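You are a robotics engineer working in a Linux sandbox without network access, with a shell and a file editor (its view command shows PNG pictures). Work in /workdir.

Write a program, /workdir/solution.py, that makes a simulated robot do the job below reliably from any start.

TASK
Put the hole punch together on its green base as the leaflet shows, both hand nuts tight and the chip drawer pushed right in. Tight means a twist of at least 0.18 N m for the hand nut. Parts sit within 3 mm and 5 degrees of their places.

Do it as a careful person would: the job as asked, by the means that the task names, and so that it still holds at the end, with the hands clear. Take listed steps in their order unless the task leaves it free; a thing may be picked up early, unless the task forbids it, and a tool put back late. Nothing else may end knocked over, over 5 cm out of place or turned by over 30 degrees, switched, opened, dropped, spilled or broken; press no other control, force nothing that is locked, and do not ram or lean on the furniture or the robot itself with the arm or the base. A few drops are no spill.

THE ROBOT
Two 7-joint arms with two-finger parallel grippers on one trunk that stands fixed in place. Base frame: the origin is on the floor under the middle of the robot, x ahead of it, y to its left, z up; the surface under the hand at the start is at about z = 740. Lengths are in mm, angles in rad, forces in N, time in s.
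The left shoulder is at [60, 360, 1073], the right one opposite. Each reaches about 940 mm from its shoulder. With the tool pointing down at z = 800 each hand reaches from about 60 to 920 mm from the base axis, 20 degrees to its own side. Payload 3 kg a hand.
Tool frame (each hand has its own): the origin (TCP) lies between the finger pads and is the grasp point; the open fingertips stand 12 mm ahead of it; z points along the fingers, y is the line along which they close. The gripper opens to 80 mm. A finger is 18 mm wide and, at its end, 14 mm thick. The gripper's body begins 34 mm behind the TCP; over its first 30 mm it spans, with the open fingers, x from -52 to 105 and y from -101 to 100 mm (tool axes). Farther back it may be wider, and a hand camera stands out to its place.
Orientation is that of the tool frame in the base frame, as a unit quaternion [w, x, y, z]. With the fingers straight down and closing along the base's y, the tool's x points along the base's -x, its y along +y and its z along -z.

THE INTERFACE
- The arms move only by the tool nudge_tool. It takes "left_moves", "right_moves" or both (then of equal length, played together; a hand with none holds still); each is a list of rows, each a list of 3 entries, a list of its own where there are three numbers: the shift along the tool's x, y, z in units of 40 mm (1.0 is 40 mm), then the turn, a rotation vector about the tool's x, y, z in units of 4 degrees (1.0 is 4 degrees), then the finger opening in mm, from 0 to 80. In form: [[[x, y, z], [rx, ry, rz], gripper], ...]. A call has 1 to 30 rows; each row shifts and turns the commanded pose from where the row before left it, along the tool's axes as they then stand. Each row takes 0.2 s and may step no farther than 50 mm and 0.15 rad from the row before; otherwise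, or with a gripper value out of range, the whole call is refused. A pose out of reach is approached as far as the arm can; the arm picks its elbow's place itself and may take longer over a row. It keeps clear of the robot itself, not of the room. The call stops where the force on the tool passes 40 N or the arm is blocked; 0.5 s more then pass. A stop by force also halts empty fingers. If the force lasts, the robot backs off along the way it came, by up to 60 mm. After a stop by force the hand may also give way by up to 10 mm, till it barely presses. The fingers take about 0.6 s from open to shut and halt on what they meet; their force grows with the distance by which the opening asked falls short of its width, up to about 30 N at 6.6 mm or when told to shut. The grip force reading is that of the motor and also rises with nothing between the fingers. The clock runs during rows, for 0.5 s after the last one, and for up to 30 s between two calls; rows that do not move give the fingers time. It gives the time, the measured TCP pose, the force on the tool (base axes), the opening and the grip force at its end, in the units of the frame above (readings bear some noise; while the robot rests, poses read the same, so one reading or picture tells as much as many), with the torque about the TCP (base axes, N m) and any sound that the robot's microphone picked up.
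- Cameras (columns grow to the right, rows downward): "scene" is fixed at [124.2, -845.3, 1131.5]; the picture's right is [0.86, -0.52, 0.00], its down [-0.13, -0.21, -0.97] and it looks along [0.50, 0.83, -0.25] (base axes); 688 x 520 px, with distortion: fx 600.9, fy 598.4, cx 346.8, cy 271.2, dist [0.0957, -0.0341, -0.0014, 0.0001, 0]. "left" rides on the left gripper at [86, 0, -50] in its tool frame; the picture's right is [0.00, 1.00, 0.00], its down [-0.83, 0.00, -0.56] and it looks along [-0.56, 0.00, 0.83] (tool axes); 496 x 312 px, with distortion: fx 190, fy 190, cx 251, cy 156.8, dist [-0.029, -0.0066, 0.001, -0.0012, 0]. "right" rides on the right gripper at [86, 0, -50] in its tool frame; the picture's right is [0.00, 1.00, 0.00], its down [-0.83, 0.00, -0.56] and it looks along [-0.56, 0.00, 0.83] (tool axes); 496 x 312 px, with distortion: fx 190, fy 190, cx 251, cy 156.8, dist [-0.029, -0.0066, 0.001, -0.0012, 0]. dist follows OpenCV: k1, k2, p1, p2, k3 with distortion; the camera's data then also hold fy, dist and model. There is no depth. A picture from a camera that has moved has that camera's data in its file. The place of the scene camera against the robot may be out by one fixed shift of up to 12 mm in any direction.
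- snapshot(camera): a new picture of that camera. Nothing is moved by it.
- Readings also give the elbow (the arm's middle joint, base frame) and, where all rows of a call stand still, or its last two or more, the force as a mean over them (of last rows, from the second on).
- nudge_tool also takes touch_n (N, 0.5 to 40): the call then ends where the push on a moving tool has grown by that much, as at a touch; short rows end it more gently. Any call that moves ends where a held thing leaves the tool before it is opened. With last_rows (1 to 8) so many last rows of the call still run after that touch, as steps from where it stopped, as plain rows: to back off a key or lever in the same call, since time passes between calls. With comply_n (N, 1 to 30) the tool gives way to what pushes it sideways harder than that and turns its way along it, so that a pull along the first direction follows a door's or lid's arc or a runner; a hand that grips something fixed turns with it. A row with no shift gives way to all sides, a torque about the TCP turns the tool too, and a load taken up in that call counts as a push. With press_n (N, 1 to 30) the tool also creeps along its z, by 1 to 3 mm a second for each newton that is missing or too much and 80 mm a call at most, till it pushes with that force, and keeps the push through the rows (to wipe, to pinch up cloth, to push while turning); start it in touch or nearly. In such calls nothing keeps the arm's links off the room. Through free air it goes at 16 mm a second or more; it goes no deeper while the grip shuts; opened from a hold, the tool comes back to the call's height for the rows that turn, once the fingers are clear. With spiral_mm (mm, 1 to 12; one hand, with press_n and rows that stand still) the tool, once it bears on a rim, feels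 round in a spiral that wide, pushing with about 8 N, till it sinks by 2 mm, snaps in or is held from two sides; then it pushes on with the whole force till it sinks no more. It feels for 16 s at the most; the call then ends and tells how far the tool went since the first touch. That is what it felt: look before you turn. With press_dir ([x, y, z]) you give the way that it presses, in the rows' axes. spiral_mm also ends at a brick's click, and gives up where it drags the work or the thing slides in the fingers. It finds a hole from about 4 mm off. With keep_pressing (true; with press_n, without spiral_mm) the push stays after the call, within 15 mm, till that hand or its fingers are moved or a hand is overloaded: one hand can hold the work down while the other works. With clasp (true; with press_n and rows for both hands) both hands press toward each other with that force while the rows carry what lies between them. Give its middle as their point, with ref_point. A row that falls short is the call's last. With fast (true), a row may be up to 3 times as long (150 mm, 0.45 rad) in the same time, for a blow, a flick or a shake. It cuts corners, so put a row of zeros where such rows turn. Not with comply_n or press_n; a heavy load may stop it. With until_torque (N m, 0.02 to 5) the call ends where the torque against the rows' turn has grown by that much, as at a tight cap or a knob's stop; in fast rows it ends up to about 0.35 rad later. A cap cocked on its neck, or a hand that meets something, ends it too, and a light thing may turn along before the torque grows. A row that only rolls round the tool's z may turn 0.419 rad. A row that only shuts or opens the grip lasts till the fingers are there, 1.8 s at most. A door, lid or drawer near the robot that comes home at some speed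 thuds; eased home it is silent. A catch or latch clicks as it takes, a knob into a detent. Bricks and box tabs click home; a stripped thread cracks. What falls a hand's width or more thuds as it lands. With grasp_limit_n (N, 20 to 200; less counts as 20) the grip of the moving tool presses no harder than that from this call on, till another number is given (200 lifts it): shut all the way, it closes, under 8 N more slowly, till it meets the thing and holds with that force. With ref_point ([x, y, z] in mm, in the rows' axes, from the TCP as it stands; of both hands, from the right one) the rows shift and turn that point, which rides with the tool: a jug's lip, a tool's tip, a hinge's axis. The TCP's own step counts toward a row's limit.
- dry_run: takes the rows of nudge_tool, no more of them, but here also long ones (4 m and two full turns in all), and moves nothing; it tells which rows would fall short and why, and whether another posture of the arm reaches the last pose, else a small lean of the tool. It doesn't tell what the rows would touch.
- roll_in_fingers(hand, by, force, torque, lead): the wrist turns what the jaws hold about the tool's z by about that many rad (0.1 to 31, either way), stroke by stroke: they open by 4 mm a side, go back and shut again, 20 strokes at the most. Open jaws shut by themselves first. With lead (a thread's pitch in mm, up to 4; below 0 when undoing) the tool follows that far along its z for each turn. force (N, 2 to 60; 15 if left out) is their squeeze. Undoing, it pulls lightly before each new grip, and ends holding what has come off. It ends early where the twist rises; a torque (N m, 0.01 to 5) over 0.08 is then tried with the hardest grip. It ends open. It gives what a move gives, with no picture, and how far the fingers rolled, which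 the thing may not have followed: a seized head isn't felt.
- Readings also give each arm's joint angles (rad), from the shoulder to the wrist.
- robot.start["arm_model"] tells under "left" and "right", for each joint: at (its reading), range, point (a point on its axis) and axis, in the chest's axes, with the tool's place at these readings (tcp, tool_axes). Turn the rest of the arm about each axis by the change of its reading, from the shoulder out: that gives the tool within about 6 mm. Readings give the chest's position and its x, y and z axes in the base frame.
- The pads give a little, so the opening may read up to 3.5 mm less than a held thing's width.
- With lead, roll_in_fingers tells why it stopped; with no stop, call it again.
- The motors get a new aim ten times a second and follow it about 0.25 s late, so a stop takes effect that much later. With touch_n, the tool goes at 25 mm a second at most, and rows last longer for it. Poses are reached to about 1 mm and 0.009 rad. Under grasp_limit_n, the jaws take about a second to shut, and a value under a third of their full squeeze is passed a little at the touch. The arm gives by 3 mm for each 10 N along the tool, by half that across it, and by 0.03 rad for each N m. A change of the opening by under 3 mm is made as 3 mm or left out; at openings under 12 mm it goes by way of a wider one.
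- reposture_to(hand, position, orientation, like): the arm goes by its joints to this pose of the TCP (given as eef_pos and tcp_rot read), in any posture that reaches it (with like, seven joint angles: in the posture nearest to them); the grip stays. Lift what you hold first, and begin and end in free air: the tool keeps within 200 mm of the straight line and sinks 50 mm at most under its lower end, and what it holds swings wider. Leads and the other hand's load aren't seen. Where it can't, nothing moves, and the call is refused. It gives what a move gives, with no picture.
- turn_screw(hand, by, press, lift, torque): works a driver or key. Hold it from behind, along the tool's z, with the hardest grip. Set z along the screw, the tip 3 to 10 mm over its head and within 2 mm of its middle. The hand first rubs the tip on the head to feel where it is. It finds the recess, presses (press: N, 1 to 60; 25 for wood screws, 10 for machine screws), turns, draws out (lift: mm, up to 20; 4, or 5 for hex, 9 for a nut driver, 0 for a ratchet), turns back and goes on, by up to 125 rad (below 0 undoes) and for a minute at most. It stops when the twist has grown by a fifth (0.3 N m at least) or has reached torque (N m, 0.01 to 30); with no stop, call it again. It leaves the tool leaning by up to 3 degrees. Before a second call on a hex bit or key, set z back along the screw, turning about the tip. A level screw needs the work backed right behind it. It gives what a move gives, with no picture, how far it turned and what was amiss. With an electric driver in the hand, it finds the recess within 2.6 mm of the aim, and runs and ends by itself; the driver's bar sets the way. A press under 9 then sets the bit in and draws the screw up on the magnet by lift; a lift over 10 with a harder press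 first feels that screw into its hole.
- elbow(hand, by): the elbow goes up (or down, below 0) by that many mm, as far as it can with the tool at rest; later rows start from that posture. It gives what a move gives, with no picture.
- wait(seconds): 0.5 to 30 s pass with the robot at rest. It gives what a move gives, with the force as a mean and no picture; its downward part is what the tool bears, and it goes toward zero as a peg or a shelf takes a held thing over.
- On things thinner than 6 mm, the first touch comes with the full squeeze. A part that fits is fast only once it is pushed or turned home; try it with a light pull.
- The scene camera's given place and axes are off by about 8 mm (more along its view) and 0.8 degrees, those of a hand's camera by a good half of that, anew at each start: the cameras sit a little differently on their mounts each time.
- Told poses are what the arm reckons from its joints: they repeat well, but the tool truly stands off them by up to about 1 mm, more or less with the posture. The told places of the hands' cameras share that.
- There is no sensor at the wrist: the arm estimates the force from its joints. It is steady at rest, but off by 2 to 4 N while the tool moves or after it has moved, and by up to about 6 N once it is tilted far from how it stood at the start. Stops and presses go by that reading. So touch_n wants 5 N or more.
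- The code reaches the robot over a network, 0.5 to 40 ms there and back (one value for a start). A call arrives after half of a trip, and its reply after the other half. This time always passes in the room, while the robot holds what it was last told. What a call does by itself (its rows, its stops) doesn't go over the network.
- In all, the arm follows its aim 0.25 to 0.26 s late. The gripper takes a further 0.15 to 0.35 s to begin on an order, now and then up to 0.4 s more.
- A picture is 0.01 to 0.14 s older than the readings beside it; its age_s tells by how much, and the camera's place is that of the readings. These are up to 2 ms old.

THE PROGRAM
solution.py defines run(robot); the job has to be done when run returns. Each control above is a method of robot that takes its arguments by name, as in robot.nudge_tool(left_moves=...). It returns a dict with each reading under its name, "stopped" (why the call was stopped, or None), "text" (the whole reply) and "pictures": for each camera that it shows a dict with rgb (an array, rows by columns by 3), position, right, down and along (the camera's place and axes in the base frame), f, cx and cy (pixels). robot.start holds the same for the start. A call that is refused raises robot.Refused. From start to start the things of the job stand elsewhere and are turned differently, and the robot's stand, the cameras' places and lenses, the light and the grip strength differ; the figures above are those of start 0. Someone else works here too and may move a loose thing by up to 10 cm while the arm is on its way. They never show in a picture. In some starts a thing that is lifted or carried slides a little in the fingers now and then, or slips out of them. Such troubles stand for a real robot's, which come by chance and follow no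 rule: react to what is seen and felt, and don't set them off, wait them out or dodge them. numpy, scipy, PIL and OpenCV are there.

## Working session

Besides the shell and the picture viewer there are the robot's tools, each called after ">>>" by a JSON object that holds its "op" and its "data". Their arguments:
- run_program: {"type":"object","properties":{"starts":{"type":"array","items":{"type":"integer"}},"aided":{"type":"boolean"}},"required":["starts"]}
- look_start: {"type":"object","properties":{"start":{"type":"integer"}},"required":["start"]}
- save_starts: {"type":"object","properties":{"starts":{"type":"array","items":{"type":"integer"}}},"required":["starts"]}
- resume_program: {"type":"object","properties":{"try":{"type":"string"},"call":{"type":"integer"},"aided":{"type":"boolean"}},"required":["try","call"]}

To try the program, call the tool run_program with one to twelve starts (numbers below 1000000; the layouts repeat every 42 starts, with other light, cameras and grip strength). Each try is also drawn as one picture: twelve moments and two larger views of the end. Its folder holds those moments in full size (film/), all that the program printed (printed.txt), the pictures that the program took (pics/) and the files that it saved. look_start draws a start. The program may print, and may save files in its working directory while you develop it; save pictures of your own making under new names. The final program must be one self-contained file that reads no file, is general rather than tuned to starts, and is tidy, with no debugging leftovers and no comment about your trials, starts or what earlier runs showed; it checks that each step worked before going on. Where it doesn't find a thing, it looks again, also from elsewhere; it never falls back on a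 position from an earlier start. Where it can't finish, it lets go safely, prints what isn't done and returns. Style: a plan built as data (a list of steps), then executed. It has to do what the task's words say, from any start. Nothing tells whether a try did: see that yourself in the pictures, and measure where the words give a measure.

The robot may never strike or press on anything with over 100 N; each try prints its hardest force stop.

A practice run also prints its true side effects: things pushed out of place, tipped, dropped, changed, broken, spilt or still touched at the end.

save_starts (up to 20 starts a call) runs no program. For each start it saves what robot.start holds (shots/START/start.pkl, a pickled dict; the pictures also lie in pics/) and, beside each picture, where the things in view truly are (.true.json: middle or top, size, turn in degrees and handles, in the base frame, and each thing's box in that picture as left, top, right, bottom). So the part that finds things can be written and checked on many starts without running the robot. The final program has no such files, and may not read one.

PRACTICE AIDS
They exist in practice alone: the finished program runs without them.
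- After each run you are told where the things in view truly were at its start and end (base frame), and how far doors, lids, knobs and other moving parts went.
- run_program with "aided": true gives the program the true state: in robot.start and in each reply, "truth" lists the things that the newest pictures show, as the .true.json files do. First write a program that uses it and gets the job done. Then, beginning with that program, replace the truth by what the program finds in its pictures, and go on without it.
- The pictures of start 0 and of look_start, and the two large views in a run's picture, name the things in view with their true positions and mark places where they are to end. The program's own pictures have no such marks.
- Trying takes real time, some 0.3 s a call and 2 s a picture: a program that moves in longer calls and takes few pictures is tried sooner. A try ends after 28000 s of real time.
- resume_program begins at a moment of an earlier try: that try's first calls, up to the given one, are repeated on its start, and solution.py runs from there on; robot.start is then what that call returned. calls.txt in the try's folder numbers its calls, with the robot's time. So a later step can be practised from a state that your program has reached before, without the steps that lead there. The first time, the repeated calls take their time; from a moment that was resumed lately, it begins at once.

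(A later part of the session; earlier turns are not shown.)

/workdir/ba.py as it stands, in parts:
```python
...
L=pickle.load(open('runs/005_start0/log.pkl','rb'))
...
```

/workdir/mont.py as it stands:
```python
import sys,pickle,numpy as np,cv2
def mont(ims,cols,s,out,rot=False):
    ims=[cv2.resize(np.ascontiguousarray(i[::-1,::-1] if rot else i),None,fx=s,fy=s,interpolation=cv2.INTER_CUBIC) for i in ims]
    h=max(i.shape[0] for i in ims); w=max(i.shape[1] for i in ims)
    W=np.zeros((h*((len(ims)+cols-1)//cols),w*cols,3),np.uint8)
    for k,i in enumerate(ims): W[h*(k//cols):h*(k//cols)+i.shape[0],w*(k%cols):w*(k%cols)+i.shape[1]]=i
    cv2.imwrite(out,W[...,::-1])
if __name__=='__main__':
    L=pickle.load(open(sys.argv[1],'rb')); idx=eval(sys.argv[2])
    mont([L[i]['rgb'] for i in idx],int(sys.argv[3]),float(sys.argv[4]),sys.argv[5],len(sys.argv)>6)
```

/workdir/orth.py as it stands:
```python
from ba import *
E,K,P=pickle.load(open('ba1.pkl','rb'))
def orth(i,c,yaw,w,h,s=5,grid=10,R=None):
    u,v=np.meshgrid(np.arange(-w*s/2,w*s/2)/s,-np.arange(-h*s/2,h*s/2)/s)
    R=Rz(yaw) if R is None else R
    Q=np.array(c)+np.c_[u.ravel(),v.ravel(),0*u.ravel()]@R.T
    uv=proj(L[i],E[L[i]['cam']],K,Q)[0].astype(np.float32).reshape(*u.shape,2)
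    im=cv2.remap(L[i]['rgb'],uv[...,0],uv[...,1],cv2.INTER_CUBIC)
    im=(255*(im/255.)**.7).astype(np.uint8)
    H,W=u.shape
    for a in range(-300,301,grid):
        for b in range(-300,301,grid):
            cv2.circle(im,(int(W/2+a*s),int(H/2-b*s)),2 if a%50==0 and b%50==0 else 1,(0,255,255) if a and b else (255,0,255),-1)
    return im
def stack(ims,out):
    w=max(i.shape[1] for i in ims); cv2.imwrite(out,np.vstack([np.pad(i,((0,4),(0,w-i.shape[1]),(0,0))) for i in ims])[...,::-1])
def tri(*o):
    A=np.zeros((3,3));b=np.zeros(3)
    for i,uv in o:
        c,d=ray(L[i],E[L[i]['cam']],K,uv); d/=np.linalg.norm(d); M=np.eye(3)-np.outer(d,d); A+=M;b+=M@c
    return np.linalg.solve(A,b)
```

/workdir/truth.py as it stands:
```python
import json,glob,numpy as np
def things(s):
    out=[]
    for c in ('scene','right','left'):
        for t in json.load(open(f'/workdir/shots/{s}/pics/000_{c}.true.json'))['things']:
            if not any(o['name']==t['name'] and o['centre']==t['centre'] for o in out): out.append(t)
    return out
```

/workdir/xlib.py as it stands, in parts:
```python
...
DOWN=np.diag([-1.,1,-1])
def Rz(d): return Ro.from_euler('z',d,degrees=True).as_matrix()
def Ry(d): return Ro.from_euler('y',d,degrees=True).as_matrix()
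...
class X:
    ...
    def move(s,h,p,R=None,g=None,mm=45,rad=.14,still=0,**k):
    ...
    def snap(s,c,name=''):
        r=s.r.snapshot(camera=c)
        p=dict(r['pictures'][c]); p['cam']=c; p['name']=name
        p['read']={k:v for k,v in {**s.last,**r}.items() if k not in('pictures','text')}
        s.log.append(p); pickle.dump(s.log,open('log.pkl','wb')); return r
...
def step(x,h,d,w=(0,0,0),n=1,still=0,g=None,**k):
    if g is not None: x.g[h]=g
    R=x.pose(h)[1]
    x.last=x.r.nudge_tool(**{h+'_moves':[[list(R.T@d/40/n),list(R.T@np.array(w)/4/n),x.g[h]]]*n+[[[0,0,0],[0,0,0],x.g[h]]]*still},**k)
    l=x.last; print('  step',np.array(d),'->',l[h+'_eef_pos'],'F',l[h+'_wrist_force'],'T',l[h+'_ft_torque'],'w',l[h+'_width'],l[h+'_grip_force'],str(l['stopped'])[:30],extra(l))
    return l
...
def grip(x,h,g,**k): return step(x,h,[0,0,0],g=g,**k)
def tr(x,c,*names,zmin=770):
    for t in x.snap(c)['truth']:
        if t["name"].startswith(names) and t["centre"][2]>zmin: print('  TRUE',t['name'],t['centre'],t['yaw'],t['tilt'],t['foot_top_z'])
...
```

```bash
cd /workdir && python3 mont.py runs/016_start0/log.pkl '[-6,-5,-4,-3,-2,-1]' 2 2 v/a.png r; cat runs/016_start0/calls.txt | tail -28
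```

```text
608 566.5 s snapshot
609 567.7 s nudge_tool
610 567.7 s snapshot
611 568.5 s nudge_tool
612 569.1 s nudge_tool
613 569.9 s nudge_tool
614 570.6 s nudge_tool
615 571.3 s nudge_tool
616 572.0 s nudge_tool
617 572.7 s nudge_tool
618 572.7 s snapshot
619 573.6 s nudge_tool
620 574.3 s nudge_tool
621 575.2 s nudge_tool
622 576.5 s nudge_tool
623 576.5 s snapshot
624 577.8 s nudge_tool
625 577.8 s snapshot
626 578.8 s nudge_tool
627 578.8 s snapshot
628 580.0 s nudge_tool
629 580.0 s snapshot
630 581.1 s nudge_tool
631 581.1 s snapshot
632 582.3 s nudge_tool
633 582.3 s snapshot
634 583.4 s nudge_tool
635 583.4 s snapshot
```

View /workdir/v/a.png

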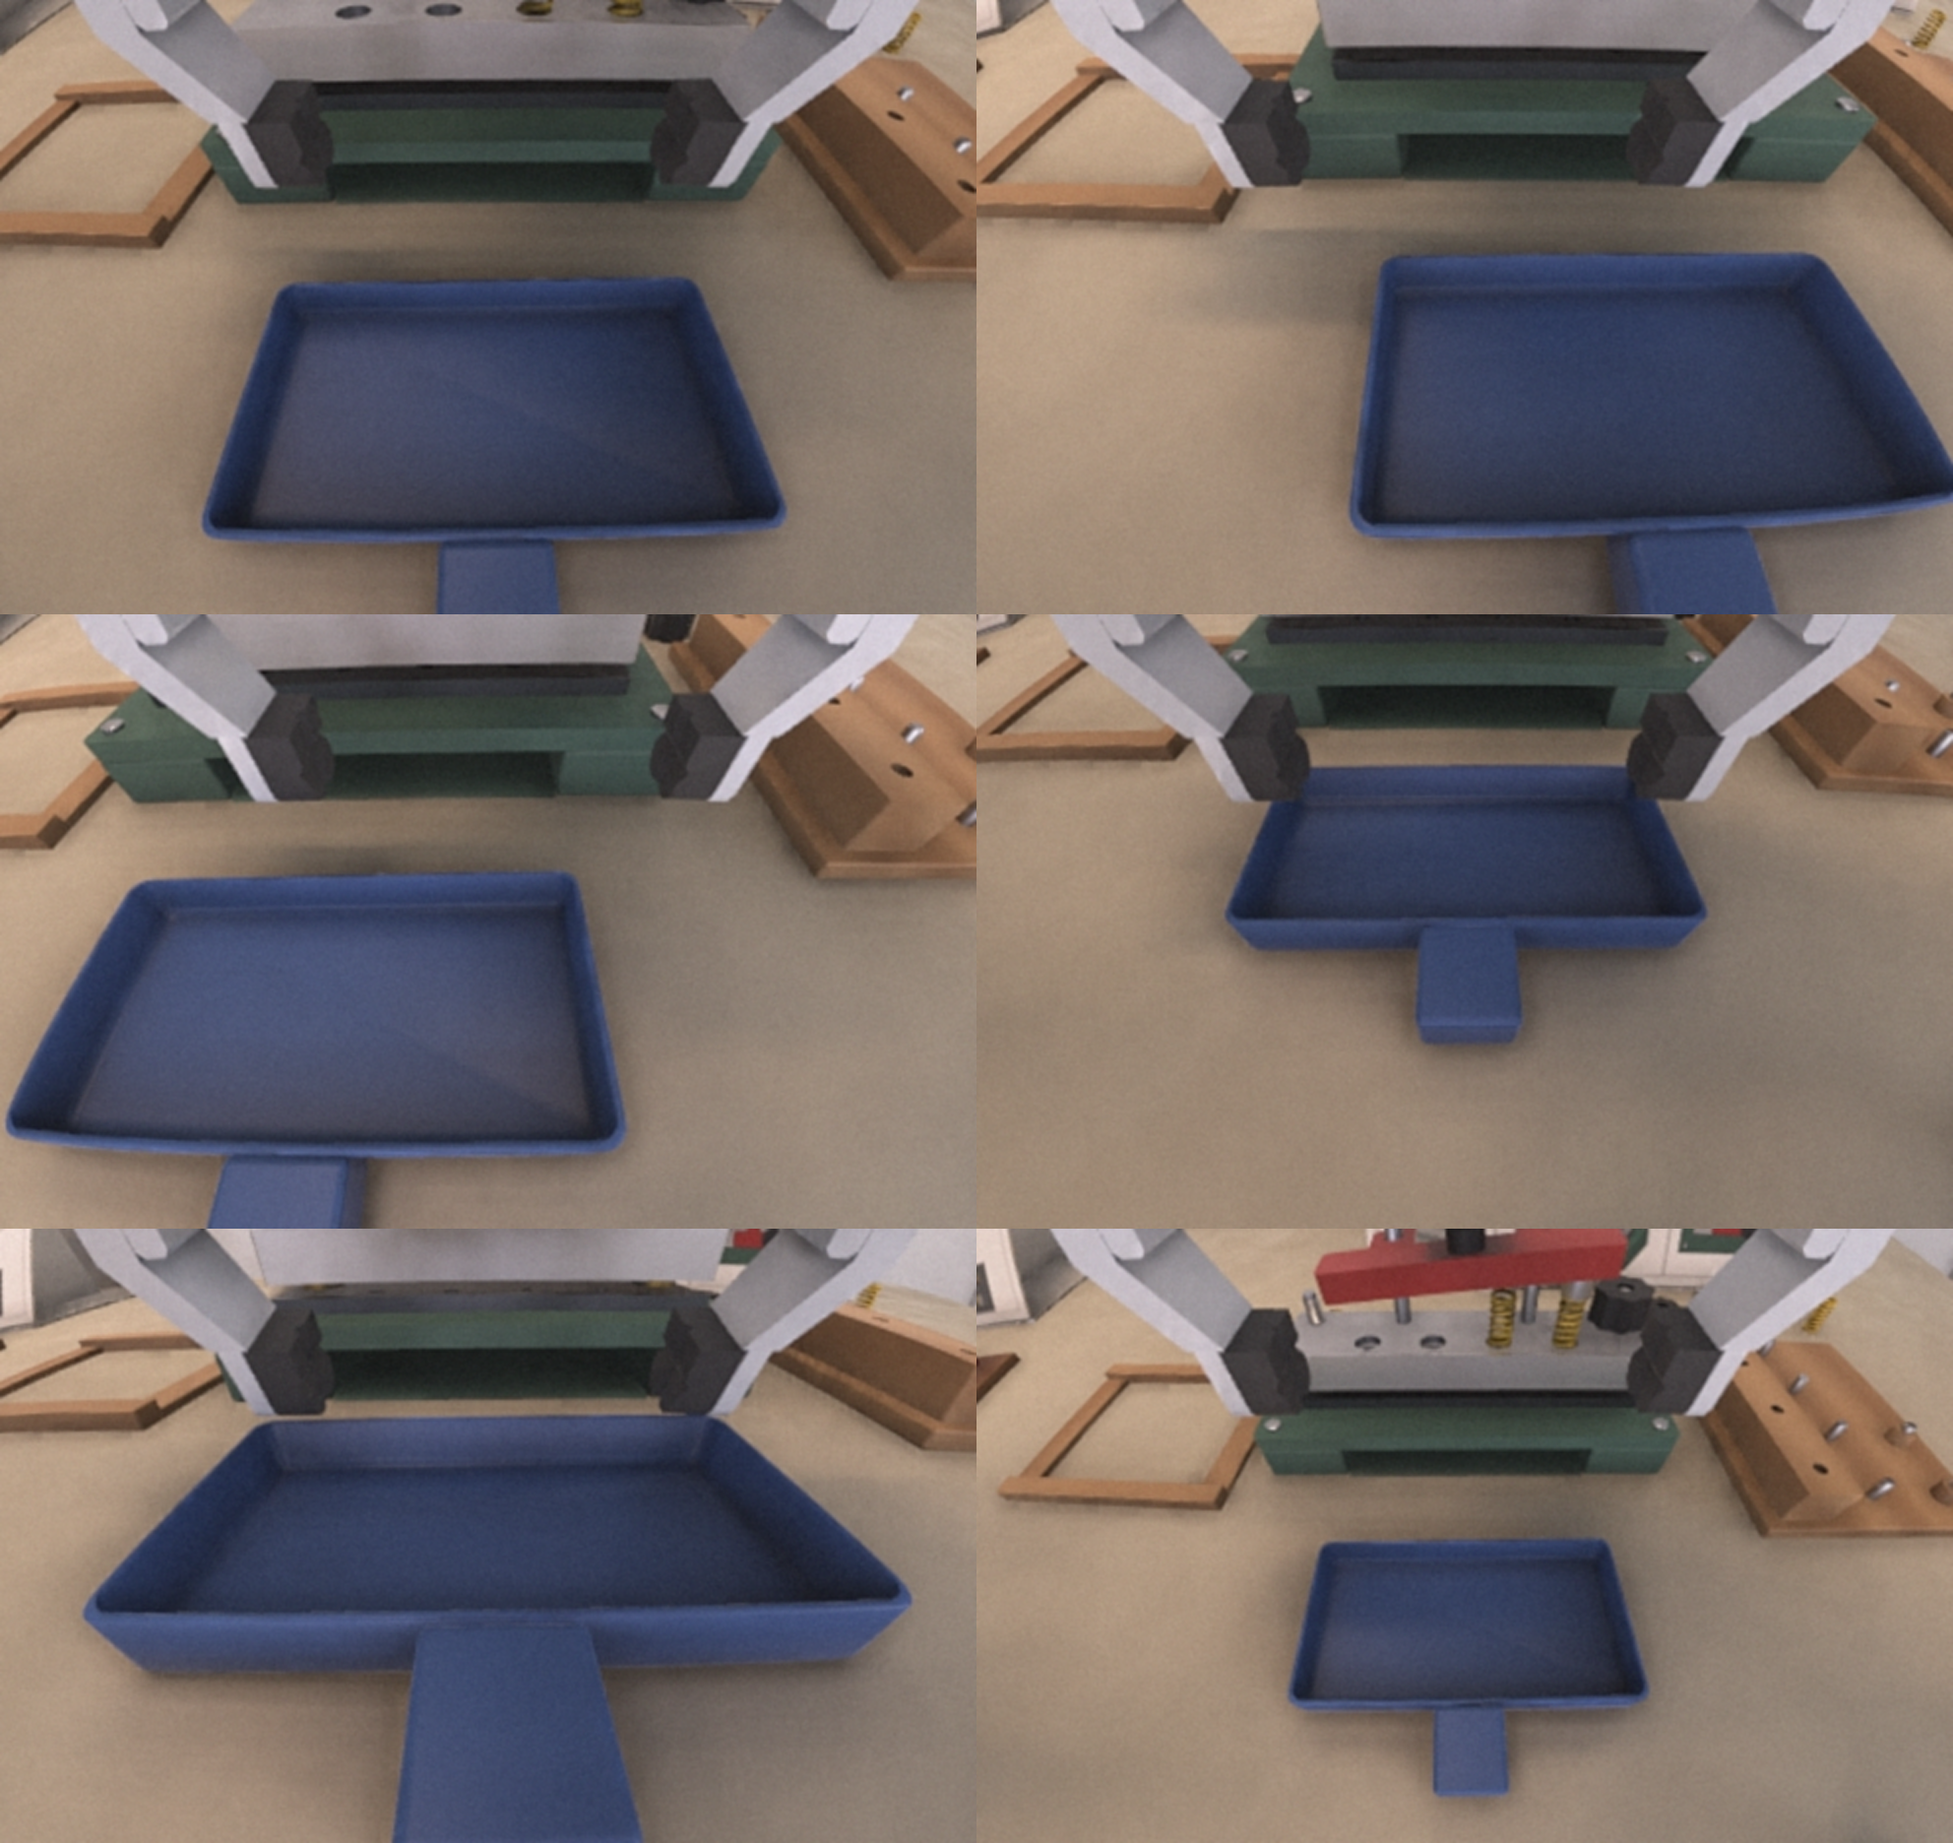

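```bash
cd /workdir && cat > t.py <<'E'
import orth,pickle
from orth import *
orth_=orth
import orth as O
O.L[:]=pickle.load(open('runs/016_start0/log.pkl','rb'))
Rf=np.array([[0,0,-1],[-1,0,0],[0,1,0]])
stack([O.orth(-3,[635.5,100,750],0,240,60,s=7,R=Rf),O.orth(-1,[635.5,100,750],0,240,60,s=7,R=Rf),O.orth(-1,[535,101,756],-89,160,120,s=7)],'v/a.png')
E
python3 t.py
cat > e12.py <<'E'
def run(robot):
    x=X(robot); h='right'; x.g[h]=40
    x.move(h,[500,100,850],DOWN); x.move(h,[500,100,790],DOWN);x.move(h,[499.5,100.5,755],DOWN,still=1); grip(x,h,0); 
    x.move(h,[545,100,755.5],DOWN,still=1);tr(x,h,'chip',zmin=0)
    for i in range(6):
        if step(x,h,[8,0,0],touch_n=8,still=0)['stopped']: tr(x,h,'chip',zmin=0)
    grip(x,h,40); tr(x,h,'chip',zmin=0)
    x.move(h,[550,100,757],Ry(-10)@DOWN); grip(x,h,0); x.snap(h)
    x.move(h,[565,100,757],Ry(-10)@DOWN);x.snap(h)
    for i in range(12):
        l=step(x,h,[5,0,0],touch_n=10,still=2); tr(x,h,'chip',zmin=0)
        if l['stopped']: break
    x.snap('scene')
    for i in range(3):
        l=step(x,h,[2,0,0],still=2); tr(x,h,'chip',zmin=0)
    x.move(h,[560,100,770]); x.move(h,[560,100,850],DOWN,g=80,still=1); tr(x,h,'chip',zmin=0)
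E
cat xlib.py e12.py > solution.py
```

```text
(no output)
```

View /workdir/v/a.png

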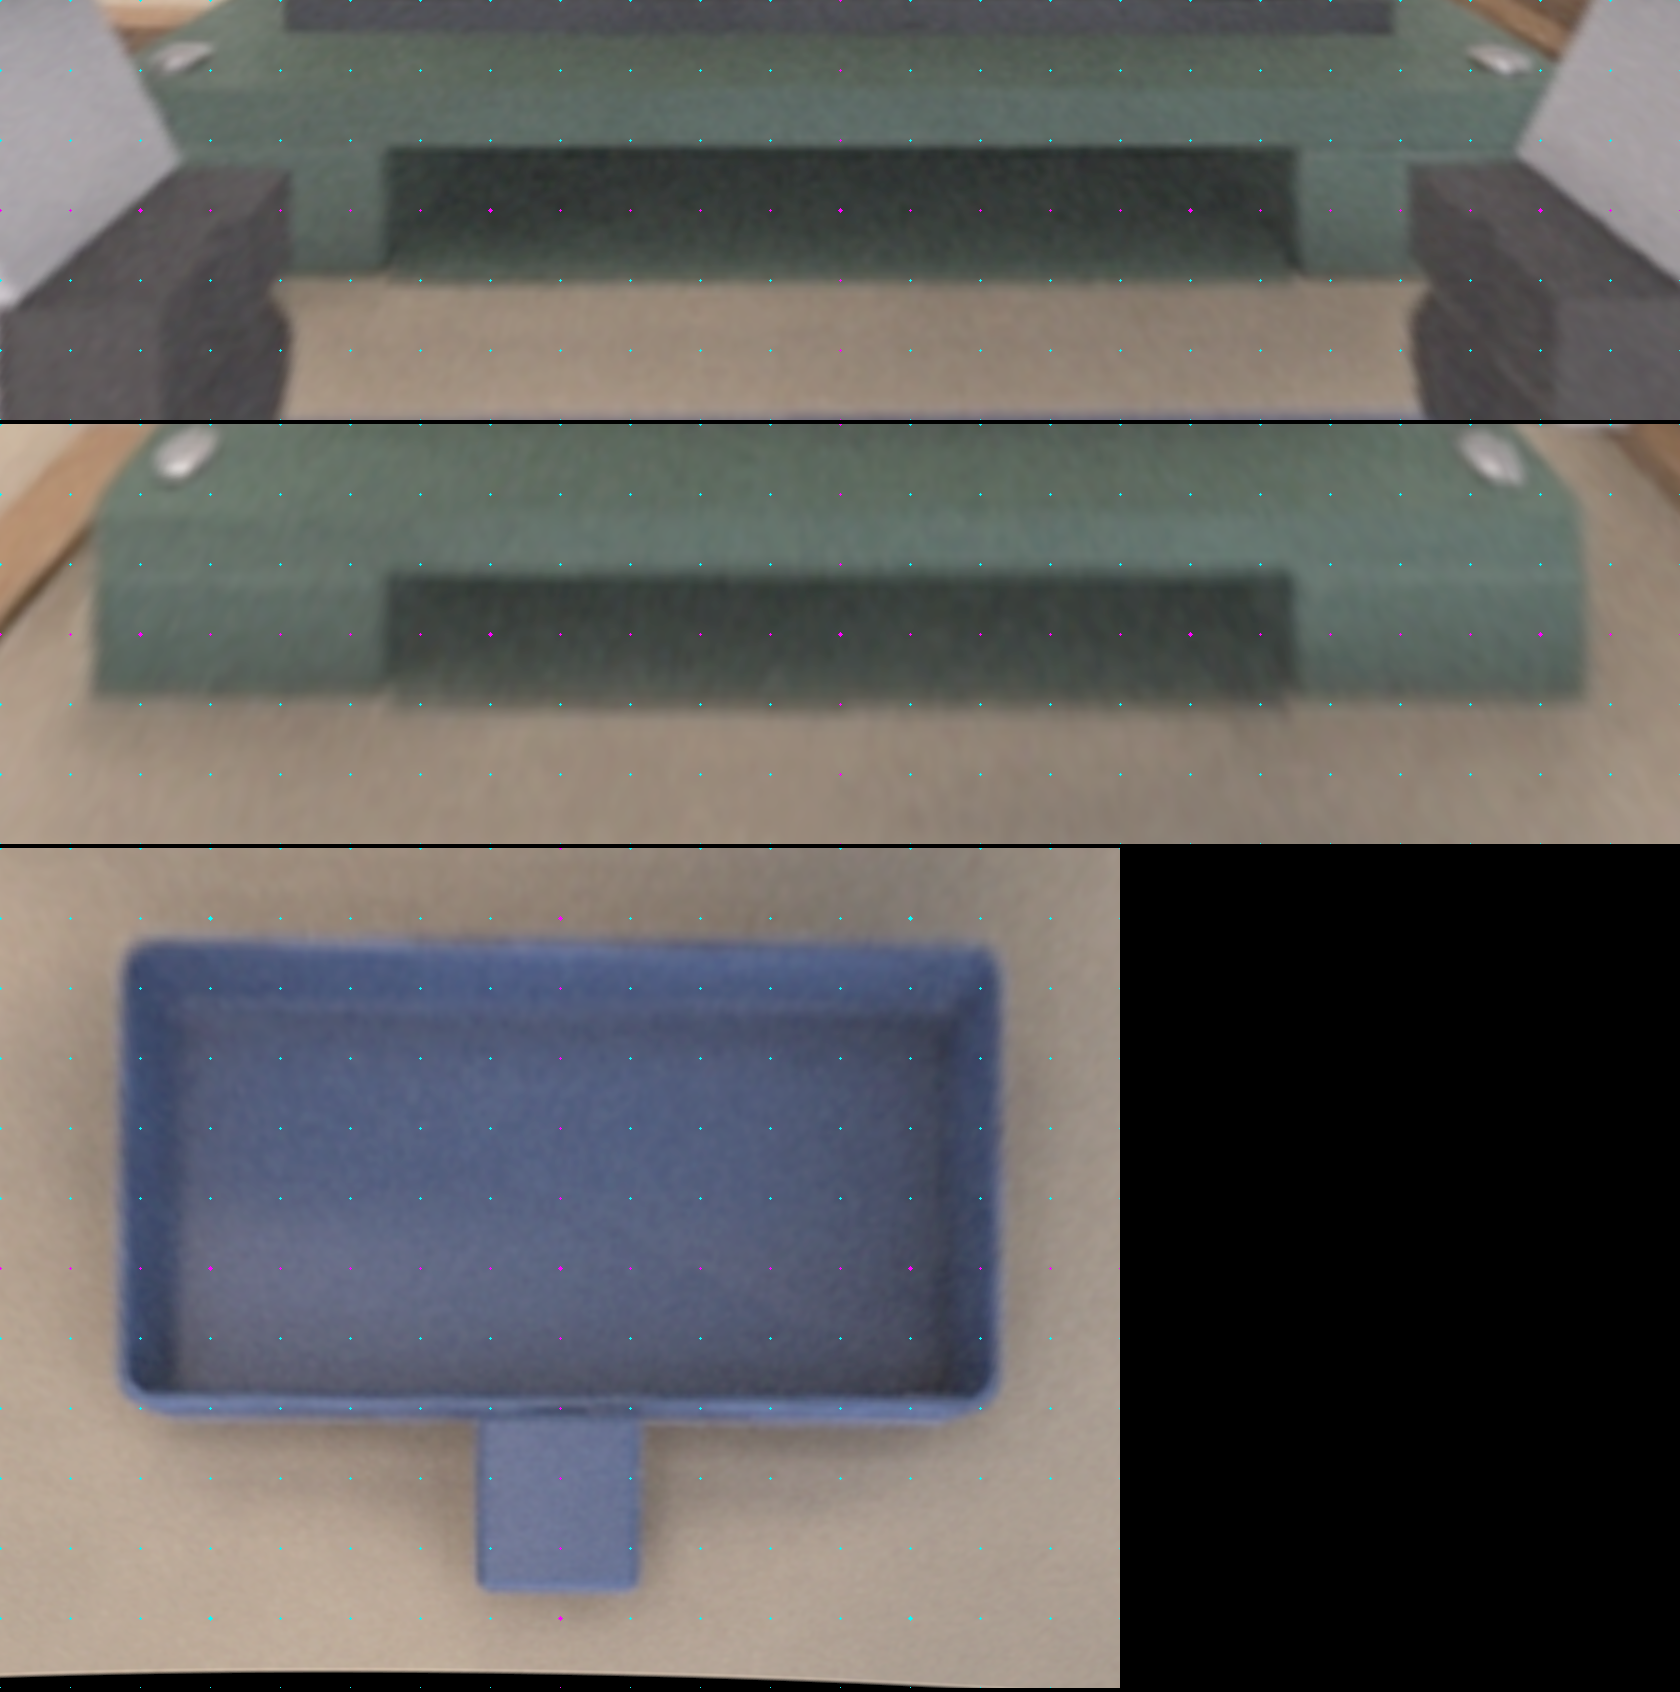

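>>> {"op": "resume_program", "data": {"try": "016_start0", "call": 635, "aided": true}}

```text
start 0: the program ran to its end; ended at 612 s after 45 calls; force stops 0; side effects: none; picture: runs/017_start0/film.png
truly, at the start (base frame, mm): die plate middle [673.0, 255.0, 751.0], turned -4.0 degrees; guide block middle [654.0, 386.0, 781.0], turned 42.0 degrees; brass spacer middle [614.0, -161.0, 758.0], turned -90.0 degrees; brass spacer middle [658.0, -161.0, 758.0], turned -90.0 degrees; return spring middle [501.0, -85.0, 753.0], turned 124.0 degrees; punch pin middle [510.0, -4.0, 745.0], turned -114.0 degrees; return spring middle [801.0, -190.0, 753.0], turned 37.0 degrees; punch pin middle [752.0, 174.0, 745.0], turned 28.0 degrees; return spring middle [768.0, 191.0, 753.0], turned 27.0 degrees; punch pin middle [437.0, -35.0, 745.0], turned 93.0 degrees; return spring middle [544.0, -119.0, 753.0], turned 23.0 degrees; press bar middle [541.0, 89.0, 759.0], turned 10.0 degrees; chip drawer middle [799.0, -329.0, 748.0], turned -6.0 degrees; hand nut middle [763.0, -173.0, 756.0], turned -101.0 degrees; hand nut middle [801.0, -56.0, 748.0], turned -105.0 degrees; slat rest middle [676.0, 293.0, 744.0], turned -4.0 degrees
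truly, at the end (base frame, mm): die plate middle [680.0, 100.0, 771.0], turned -90.0 degrees; guide block middle [680.0, 100.0, 814.0], turned -90.0 degrees; return spring middle [670.0, 52.0, 806.0], turned 124.0 degrees; punch pin middle [671.0, 52.0, 803.0], turned 79.0 degrees; return spring middle [801.0, -190.0, 753.0], turned 37.0 degrees; punch pin middle [752.0, 174.0, 745.0], turned 28.0 degrees; punch pin middle [437.0, -35.0, 745.0], turned 93.0 degrees; return spring middle [670.0, 84.0, 806.0], turned 23.0 degrees; press bar middle [677.0, 101.0, 843.0], turned -90.0 degrees; chip drawer middle [658.0, 101.0, 750.0], turned -90.0 degrees; hand nut middle [692.0, 22.0, 805.0], turned -1.0 degrees; hand nut middle [801.0, -56.0, 748.0], turned -105.0 degrees; slat rest middle [676.0, 293.0, 744.0], turned -4.0 degrees; parts board middle [680.0, -115.0, 754.0], turned -90.0 degrees; brass letter middle [585.0, 495.0, 760.0], turned -90.0 degrees; brass letter middle [638.0, 495.0, 760.0], turned 2.0 degrees
 0.04] w 23.3 29.8 None []
  step [8 0 0] -> [584.7, 99.7, 756.0] F [0.6, 0.5, 2.8] T [-0.03, 0.01, -0.14] w 23.3 29.9 None []
  step [8 0 0] -> [592.7, 99.1, 755.8] F [0.9, 0.7, 0.9] T [-0.09, -0.03, -0.05] w 23.3 30.0 None []
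  step [0 0 0] -> [593.3, 100.1, 755.9] F [1.0, 0.3, 0.8] T [-0.11, 0.1, 0.03] w 40.3 0.1 None []
  TRUE chip drawer [629.0, 101.0, 750.0] -90.0 2 [740.0, 759.0]
  step [0 0 0] -> [549.6, 99.8, 756.6] F [-0.6, -1.4, -0.2] T [0.04, -0.06, 0.1] w 0.0 21.2 None []
  step [5 0 0] -> [570.1, 99.9, 757.3] F [0.0, -0.5, 0.8] T [-0.13, -0.03, 0.05] w 0.0 21.1 None []
  TRUE chip drawer [629.0, 101.0, 750.0] -90.0 2 [740.0, 759.0]
  step [5 0 0] -> [575.1, 100.1, 757.1] F [1.0, -0.8, 0.3] T [0.02, 0.05, 0.08] w 0.0 21.3 None []
  TRUE chip drawer [633.0, 101.0, 750.0] -90.0 0 [742.0, 758.0]
  step [5 0 0] -> [579.3, 99.8, 757.3] F [0.4, -0.1, -0.3] T [0.0, 0.07, -0.11] w 0.0 21.3 None []
  TRUE chip drawer [638.0, 101.0, 750.0] -90.0 0 [742.0, 758.0]
  step [5 0 0] -> [584.9, 100.3, 757.3] F [0.4, -0.2, 0.9] T [-0.01, -0.08, -0.07] w 0.0 21.2 None []
  TRUE chip drawer [643.0, 101.0, 750.0] -90.0 0 [742.0, 758.0]
  step [5 0 0] -> [590.2, 100.2, 757.0] F [1.0, -0.1, 1.4] T [-0.1, 0.15, 0.03] w 0.0 21.0 None []
  TRUE chip drawer [648.0, 101.0, 750.0] -90.0 0 [742.0, 758.0]
  step [5 0 0] -> [594.9, 99.8, 757.1] F [1.1, -0.1, 0.8] T [-0.15, 0.2, -0.02] w 0.0 21.4 None []
  TRUE chip drawer [653.0, 101.0, 750.0] -90.0 0 [742.0, 758.0]
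  step [5 0 0] -> [599.6, 100.2, 757.3] F [-0.2, -0.1, 1.9] T [-0.02, 0.03, 0.08] w 0.0 21.1 None []
  TRUE chip drawer [658.0, 101.0, 750.0] -90.0 0 [742.0, 758.0]
  step [5 0 0] -> [599.9, 101.1, 755.5] F [-1.0, 0.3, 1.5] T [-0.15, -0.01, 0.19] w 0.0 20.8 stopped in row 3 (right hand): []
  TRUE chip drawer [658.0, 101.0, 750.0] -90.0 0 [742.0, 758.0]
  step [2 0 0] -> [599.9, 101.6, 754.8] F [-4.6, -0.4, 0.9] T [-0.05, 0.19, 0.19] w 0.0 20.8 None []
  TRUE chip drawer [658.0, 101.0, 750.0] -90.0 0 [742.0, 758.0]
  step [2 0 0] -> [600.2, 102.4, 754.7] F [-9.8, -0.8, 0.8] T [0.0, 0.17, 0.0] w 0.0 21.2 None []
  TRUE chip drawer [658.0, 101.0, 750.0] -90.0 0 [742.0, 758.0]
  step [2 0 0] -> [600.1, 102.6, 753.7] F [-13.5, -0.9, 0.7] T [0.08, 0.24, 0.1] w 0.0 20.9 None []
  TRUE chip drawer [658.0, 101.0, 750.0] -90.0 0 [742.0, 758.0]
right to [560. 100. 770.] err [ 5.9 -1.4  1.6] [ 0.24 -0.69 -0.09] F [0.8, -0.4, 0.6] w 0.0 t 610.6 real 0.5 None []
  TRUE chip drawer [658.0, 101.0, 750.0] -90.0 0 [742.0, 758.0]
```

```bash
cd /workdir
python3 - <<'E'
import pickle,numpy as np
from truth import *
np.set_printoptions(precision=3,suppress=True,linewidth=200)
s=pickle.load(open('shots/0/start.pkl','rb')); print(s.keys()); print(s['arm_model'])
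for k in range(42):
    T=things(k); out=[]
    for t in T:
        if t['name'] in('die plate','guide block','brass spacer','return spring','punch pin','press bar','chip drawer','hand nut'):
            c=t['centre']; d=min(np.hypot(c[0]-60,c[1]-360),np.hypot(c[0]-60,c[1]+360))
            if d>785: out.append('%s(%d,%d)y%d d%d'%(t['name'].split()[1],c[0],c[1],t['yaw'],d))
    b=[t for t in T if t['name']=='parts board']; l=[t for t in T if 'leaf' in t['name']]
    print(k,len([t for t in T if t['name'] in('die plate','guide block','brass spacer','return spring','punch pin','press bar','chip drawer','hand nut')]),b and (b[0]['centre'][:2],b[0]['yaw']),[(x['centre'][:2],x['yaw']) for x in l],out)
E
```

```text
dict_keys(['stopped', 'text', 'time', 'left_eef_pos', 'left_tcp_rot', 'left_wrist_force', 'left_ft_torque', 'left_width', 'left_grip_force', 'left_joint angles', 'left_elbow', 'right_eef_pos', 'right_tcp_rot', 'right_wrist_force', 'right_ft_torque', 'right_width', 'right_grip_force', 'right_joint angles', 'right_elbow', 'chest position', 'chest axes', 'pictures', 'arm_model'])
{'left': {'at': [0.12479, -0.2227, 0.09564, 2.25706, 0.02356, 1.10689, 0.20735], 'range': [[-2.86234, 2.86234], [-1.72788, 1.72788], [-2.86234, 2.86234], [0.10472, 3.03687], [-2.86234, 2.86234], [-0.57596, 3.12414], [-3.64774, 2.07694]], 'point': [[60.0, 360.0, 0.0], [60.0, 360.0, 0.0], [-9.2, 368.7, 308.2], [69.3, 350.9, 326.3], [441.0, 270.6, 228.0], [441.0, 270.6, 228.0], [527.0, 252.5, 121.0]], 'axis': [[0.0, 0.0, -1.0], [0.1244, 0.9922, 0.0], [0.2191, -0.0275, -0.9753], [0.2163, 0.9761, 0.0211], [-0.8748, 0.1842, 0.448], [0.206, 0.9785, 0.0], [0.0006, -0.0002, 1.0]], 'slides': [False, False, False, False, False, False, False], 'tcp': [526.9, 252.6, 21.0], 'tool_axes': [[-1.0, 0.0001, 0.0006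], [0.0001, 1.0, 0.0002], [-0.0006, 0.0002, -1.0]]}, 'right': {'at': [0.2152, -0.19111, 0.11502, 2.23385, 0.02409, 1.09903, 0.31765], 'range': [[-2.86234, 2.86234], [-1.72788, 1.72788], [-2.86234, 2.86234], [0.10472, 3.03687], [-2.86234, 2.86234], [-0.57596, 3.12414], [-3.64774, 2.07694]], 'point': [[60.0, -360.0, 0.0], [60.0, -360.0, 0.0], [1.4, -372.8, 310.2], [77.9, -346.4, 325.8], [437.8, -226.2, 224.3], [437.8, -226.2, 224.3], [521.3, -198.8, 117.2]], 'axis': [[0.0, 0.0, 1.0], [-0.2136, 0.9769, 0.0], [-0.1856, -0.0406, 0.9818], [-0.3222, 0.9464, -0.0218], [0.8458, 0.2775, -0.4556], [-0.3119, 0.9501, -0.0004], [-0.001, -0.0008, -1.0]], 'slides': [False, False, False, False, False, False, False], 'tcp': [521.2, -198.9, 17.2], 'tool_axes': [[-1.0, 0.0004, 0.001], [0.0004, 1.0, -0.0008], [-0.001, -0.0008, -1.0]]}}
0 15 [] [] ['nut(801,-56)y-105 d800']
1 16 [] [] ['pin(795,-19)y-25 d810', 'nut(895,-233)y-149 d844']
2 16 [] [] ['pin(797,50)y155 d799']
3 16 [] [] ['nut(854,-175)y-35 d815']
4 16 [] [] ['pin(870,-366)y-154 d810', 'bar(828,-113)y57 d806', 'nut(876,-268)y43 d821']
5 16 [] [] ['spring(790,50)y55 d793']
6 16 [] [] []
7 16 [] [] []
8 16 [] [] ['spring(769,12)y-86 d789']
9 16 [] [] ['spring(869,-169)y-10 d831']
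10 16 [] [] []
11 16 [] [] []
12 16 [] [] ['spring(831,-138)y93 d802', 'bar(814,12)y-87 d830', 'nut(874,-297)y101 d816']
13 16 [] [] []
14 16 [] [] []
15 16 [] [] ['pin(833,162)y174 d797', 'spring(828,-30)y174 d835']
16 16 [] [] []
17 16 [] [] []
18 16 [] [] []
19 16 [] [] ['pin(803,-2)y95 d824', 'nut(862,-255)y-169 d808']
20 16 [] [] ['nut(782,-26)y-44 d795']
21 16 [] [] []
22 16 [] [] []
23 16 [] [] []
24 16 [] [] []
25 16 [] [] ['spring(861,-337)y147 d801']
26 16 [] [] []
27 16 [] [] []
28 16 [] [] []
29 16 [] [] []
30 16 [] [] []
31 16 [] [] []
32 16 [] [] []
33 16 [] [] []
34 16 [] [] []
35 16 [] [] []
36 16 [] [] ['spring(805,36)y21 d812']
37 16 [] [] []
38 16 [] [] []
39 16 [] [] []
40 16 [] [] ['spring(844,-22)y-23 d853', 'nut(834,-166)y-79 d797']
41 14 ([683.0, -103.0], -96.0) [] ['pin(814,-11)y26 d830', 'nut(821,-74)y-179 d812']
```

```bash
cd /workdir && cat > e13.py <<'E'
def run(robot):
    x=X(robot); h='right'
    t=time.time(); r=robot.dry_run(right_moves=[[[0,0,5],[0,0,0],80],[[-12,0,0],[0,0,0],80],[[10,0,0],[0,0,-40],80]]); print(time.time()-t); print({k:v for k,v in r.items() if k!='pictures'})
    t=time.time(); r=robot.dry_run(right_moves=[[[0,0,5],[0,0,0],80],[[0,0,0],[0,0,40],80]]); print(time.time()-t); print(r['text'])
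    t=time.time(); r=robot.dry_run(right_moves=[[[0,11,0],[0,0,0],80]]); print(time.time()-t); print(r['text'])
    log=[]
    for p,R in (([500,-200,900],DOWN),([700,0,900],DOWN),([700,0,900],Rz(-80)@DOWN),([700,0,900],Rz(-10)@Ry(-54)@DOWN),([500,0,900],Rz(-10)@Ry(-54)@DOWN),([500,0,900],Rz(50)@Ry(-54)@DOWN),([500,0,900],Rz(-50)@Ry(-54)@DOWN),([500,0,900],DOWN),([500,-400,900],Rz(90)@DOWN),([500,-400,900],Rz(180)@DOWN),([500,-200,900],Rz(90)@Ry(-30)@DOWN),([500,-200,900],Rz(180)@Ry(-30)@DOWN),([500,-200,900],Rz(30)@DOWN),([350,-100,900],DOWN),([500,-200,900],DOWN)):
        t=time.time(); t0=x.last['time'];l=x.move(h,p,R); print(p,l['right_joint angles'],l['right_elbow'],'%.1f %.1f'%(time.time()-t,l['time']-t0)); log.append((p,R,l))
    pickle.dump(log,open('log.pkl','wb'))
E
cat xlib.py e13.py > solution.py
```

```text
(no output)
```

>>> {"op": "run_program", "data": {"starts": [0], "aided": true}}

```text
start 0: the program ran to its end; ended at 40 s after 18 calls; force stops 0; side effects: none; picture: runs/018_start0/film.png
truly, at the start (base frame, mm): die plate middle [673.0, 255.0, 751.0], turned -4.0 degrees; guide block middle [654.0, 386.0, 781.0], turned 42.0 degrees; brass spacer middle [614.0, -161.0, 758.0], turned -90.0 degrees; brass spacer middle [658.0, -161.0, 758.0], turned -90.0 degrees; return spring middle [501.0, -85.0, 753.0], turned 124.0 degrees; punch pin middle [510.0, -4.0, 745.0], turned -114.0 degrees; return spring middle [801.0, -190.0, 753.0], turned 37.0 degrees; punch pin middle [752.0, 174.0, 745.0], turned 28.0 degrees; return spring middle [768.0, 191.0, 753.0], turned 27.0 degrees; punch pin middle [437.0, -35.0, 745.0], turned 93.0 degrees; return spring middle [544.0, -119.0, 753.0], turned 23.0 degrees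; press bar middle [541.0, 89.0, 759.0], turned 10.0 degrees; chip drawer middle [799.0, -329.0, 748.0], turned -6.0 degrees; hand nut middle [763.0, -173.0, 756.0], turned -101.0 degrees; hand nut middle [801.0, -56.0, 748.0], turned -105.0 degrees; slat rest middle [676.0, 293.0, 744.0], turned -4.0 degrees
truly, at the end (base frame, mm): die plate middle [673.0, 255.0, 751.0], turned -4.0 degrees; guide block middle [654.0, 386.0, 781.0], turned 42.0 degrees; brass spacer middle [614.0, -161.0, 758.0], turned -90.0 degrees; brass spacer middle [658.0, -161.0, 758.0], turned -90.0 degrees; return spring middle [501.0, -85.0, 753.0], turned 124.0 degrees; punch pin middle [510.0, -4.0, 745.0], turned -114.0 degrees; return spring middle [801.0, -190.0, 753.0], turned 37.0 degrees; punch pin middle [752.0, 174.0, 745.0], turned 28.0 degrees; return spring middle [768.0, 191.0, 753.0], turned 27.0 degrees; punch pin middle [437.0, -35.0, 745.0], turned 93.0 degrees; return spring middle [544.0, -119.0, 753.0], turned 23.0 degrees; press bar middle [541.0, 89.0, 759.0], turned 10.0 degrees; chip drawer middle [799.0, -329.0, 748.0], turned -6.0 degrees; hand nut middle [763.0, -173.0, 756.0], turned -101.0 degrees; hand nut middle [801.0, -56.0, 748.0], turned -105.0 degrees; parts board middle [680.0, -115.0, 754.0], turned -90.0 degrees
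'chip drawer', 'centre': [799.0, -329.0, 748.0], 'size': [128.0, 94.0, 16.0], 'yaw': -6.0, 'tilt': 0, 'foot_top_z': [740.0, 756.0]}, {'name': 'hand nut', 'centre': [763.0, -173.0, 756.0], 'size': [30.0, 29.0, 16.0], 'yaw': -101.0, 'tilt': 0, 'foot_top_z': [748.0, 764.0]}, {'name': 'hand nut', 'centre': [801.0, -56.0, 748.0], 'size': [30.0, 29.0, 16.0], 'yaw': -105.0, 'tilt': 0, 'foot_top_z': [740.0, 756.0]}, {'name': 'slat rest', 'centre': [676.0, 293.0, 744.0], 'size': [122.0, 136.0, 8.0], 'yaw': -4.0, 'tilt': 0, 'foot_top_z': [740.0, 748.0]}]}
0.4060029983520508
right hand would fall short: row 2 (row 2: joint 7 at its end (1 is at the shoulder); short by 1.0 mm and 0.192 rad; another posture of the arm reaches the last pose)
0.23598003387451172
right hand would fall short: row 1 (row 1: the arm would meet the other arm; short by 122.0 mm and 0.0 rad; no clear posture reaches the last pose from here)
[500, -200, 900] [0.216, 0.061, 0.131, 2.501, -0.016, 0.581, 0.361] [155.9, -328.0, 1383.2] 0.8 1.6
[700, 0, 900] [0.408, 0.77, 0.141, 1.37, -0.12, 1.012, 0.576] [310.9, -239.0, 1243.1] 0.9 1.9
[700, 0, 900] [0.588, 0.768, -0.105, 1.377, 0.091, 1.0, 1.864] [296.0, -213.0, 1243.0] 1.0 2.5
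[700, 0, 900] [1.176, 0.791, -0.766, 1.777, -1.162, 0.208, 2.016] [215.2, -136.0, 1253.0] 1.6 2.7
[500, 0, 900] [2.058, 0.888, -1.3, 2.389, -0.688, 0.056, 1.943] [8.8, -94.1, 1255.0] 0.7 1.5
[500, 0, 900] [2.194, 1.389, -1.396, 2.471, 2.583, 1.082, -1.532] [-57.0, -57.9, 1115.9] 1.9 4.3
[500, 0, 900] [2.131, 1.449, -1.375, 2.018, 0.579, 0.983, 1.424] [-38.9, -49.9, 1096.1] 2.2 3.6
[500, 0, 900] [1.742, 0.637, -1.105, 2.1, 0.756, 0.881, 0.185] [96.0, -133.0, 1304.9] 1.0 2.5
right to [ 500. -400.  900.] err [-1.7 -0.9 -0.9] [0.32 0.16 0.16] F [0.4, -0.1, 0.4] w 80.0 t 23.6 real 1.5 None []
[500, -400, 900] [1.691, 0.023, -1.778, 2.592, 0.054, 0.559, -1.709] [141.0, -360.1, 1389.1] 1.5 3.0
[500, -400, 900] [1.698, 0.017, -1.784, 2.588, 0.031, 0.557, -3.25] [141.1, -361.0, 1388.9] 1.2 2.9
[500, -200, 900] [2.07, -0.232, -1.824, 2.555, 0.634, 0.483, -1.899] [174.9, -402.9, 1376.0] 1.5 2.9
[500, -200, 900] [2.442, -0.562, -2.086, 2.1, -0.3, 1.279, -2.58] [261.1, -436.0, 1318.9] 1.3 2.9
[500, -200, 900] [2.454, -0.113, -2.122, 2.499, -0.182, 0.588, -0.038] [166.2, -356.0, 1381.9] 2.0 4.3
[350, -100, 900] [2.698, 0.401, -1.855, 2.724, 0.665, 0.644, 0.262] [2.1, -245.0, 1372.9] 0.6 1.5
[500, -200, 900] [1.634, 0.236, -1.25, 2.478, 0.387, 0.637, 0.068] [132.2, -255.9, 1374.0] 1.0 1.5
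```

```bash
cd /workdir && cat runs/018_start0/printed.txt | cut -c1-1500 | head -30
```

```text
0.4736366271972656
{'stopped': None, 'text': 'right hand would fall short: row 2, 3 (row 2: the arm is stretched; short by 150.0 mm and 0.0 rad; another posture of the arm reaches the last pose)', 'right hand would fall short': 'row 2, 3 (row 2: the arm is stretched; short by 150.0 mm and 0.0 rad; another posture of the arm reaches the last pose)', 'truth': [{'name': 'die plate', 'centre': [673.0, 255.0, 751.0], 'size': [180.0, 44.0, 6.0], 'yaw': -4.0, 'tilt': 0, 'foot_top_z': [748.0, 754.0]}, {'name': 'guide block', 'centre': [654.0, 386.0, 781.0], 'size': [180.0, 44.0, 70.0], 'yaw': 42.0, 'tilt': 4, 'foot_top_z': [740.0, 822.0]}, {'name': 'brass spacer', 'centre': [614.0, -161.0, 758.0], 'size': [20.0, 20.0, 5.0], 'yaw': -90.0, 'tilt': 0, 'foot_top_z': [756.0, 761.0]}, {'name': 'brass spacer', 'centre': [658.0, -161.0, 758.0], 'size': [20.0, 20.0, 5.0], 'yaw': -90.0, 'tilt': 0, 'foot_top_z': [756.0, 761.0]}, {'name': 'return spring', 'centre': [501.0, -85.0, 753.0], 'size': [12.0, 12.0, 26.0], 'yaw': 124.0, 'tilt': 0, 'foot_top_z': [740.0, 766.0]}, {'name': 'punch pin', 'centre': [510.0, -4.0, 745.0], 'size': [14.0, 14.0, 49.0], 'yaw': -114.0, 'tilt': 84, 'foot_top_z': [734.0, 756.0]}, {'name': 'return spring', 'centre': [801.0, -190.0, 753.0], 'size': [12.0, 12.0, 26.0], 'yaw': 37.0, 'tilt': 0, 'foot_top_z': [740.0, 766.0]}, {'name': 'punch pin', 'centre': [752.0, 174.0, 745.0], 'size': [14.0, 14.0, 49.0], 'yaw': 28.0, 'tilt': 84, 'foot_top_z': [733.0, 758.0]}, {'name': 'return spring', 'cen
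0.4060029983520508
right hand would fall short: row 2 (row 2: joint 7 at its end (1 is at the shoulder); short by 1.0 mm and 0.192 rad; another posture of the arm reaches the last pose)
0.23598003387451172
right hand would fall short: row 1 (row 1: the arm would meet the other arm; short by 122.0 mm and 0.0 rad; no clear posture reaches the last pose from here)
[500, -200, 900] [0.216, 0.061, 0.131, 2.501, -0.016, 0.581, 0.361] [155.9, -328.0, 1383.2] 0.8 1.6
[700, 0, 900] [0.408, 0.77, 0.141, 1.37, -0.12, 1.012, 0.576] [310.9, -239.0, 1243.1] 0.9 1.9
[700, 0, 900] [0.588, 0.768, -0.105, 1.377, 0.091, 1.0, 1.864] [296.0, -213.0, 1243.0] 1.0 2.5
[700, 0, 900] [1.176, 0.791, -0.766, 1.777, -1.162, 0.208, 2.016] [215.2, -136.0, 1253.0] 1.6 2.7
[500, 0, 900] [2.058, 0.888, -1.3, 2.389, -0.688, 0.056, 1.943] [8.8, -94.1, 1255.0] 0.7 1.5
[500, 0, 900] [2.194, 1.389, -1.396, 2.471, 2.583, 1.082, -1.532] [-57.0, -57.9, 1115.9] 1.9 4.3
[500, 0, 900] [2.131, 1.449, -1.375, 2.018, 0.579, 0.983, 1.424] [-38.9, -49.9, 1096.1] 2.2 3.6
[500, 0, 900] [1.742, 0.637, -1.105, 2.1, 0.756, 0.881, 0.185] [96.0, -133.0, 1304.9] 1.0 2.5
right to [ 500. -400.  900.] err [-1.7 -0.9 -0.9] [0.32 0.16 0.16] F [0.4, -0.1, 0.4] w 80.0 t 23.6 real 1.5 None []
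[500, -400, 900] [1.691, 0.023, -1.778, 2.592, 0.054, 0.559, -1.709] [141.0, -360.1, 1389.1] 1.5 3.0
[500, -400, 900] [1.698, 0.017, -1.784, 2.588, 0.031, 0.557, -3.25] [141.1, -361.0, 1388.9] 1.2 2.9
[500, -200, 900] [2.07, -0.232, -1.824, 2.555, 0.634, 0.483, -1.899] [174.9, -402.9, 1376.0] 1.5 2.9
[500, -200, 900] [2.442, -0.562, -2.086, 2.1, -0.3, 1.279, -2.58] [261.1, -436.0, 1318.9] 1.3 2.9
[500, -200, 900] [2.454, -0.113, -2.122, 2.499, -0.182, 0.588, -0.038] [166.2, -356.0, 1381.9] 2.0 4.3
[350, -100, 900] [2.698, 0.401, -1.855, 2.724, 0.665, 0.644, 0.262] [2.1, -245.0, 1372.9] 0.6 1.5
[500, -200, 900] [1.634, 0.236, -1.25, 2.478, 0.387, 0.637, 0.068] [132.2, -255.9, 1374.0] 1.0 1.5
```

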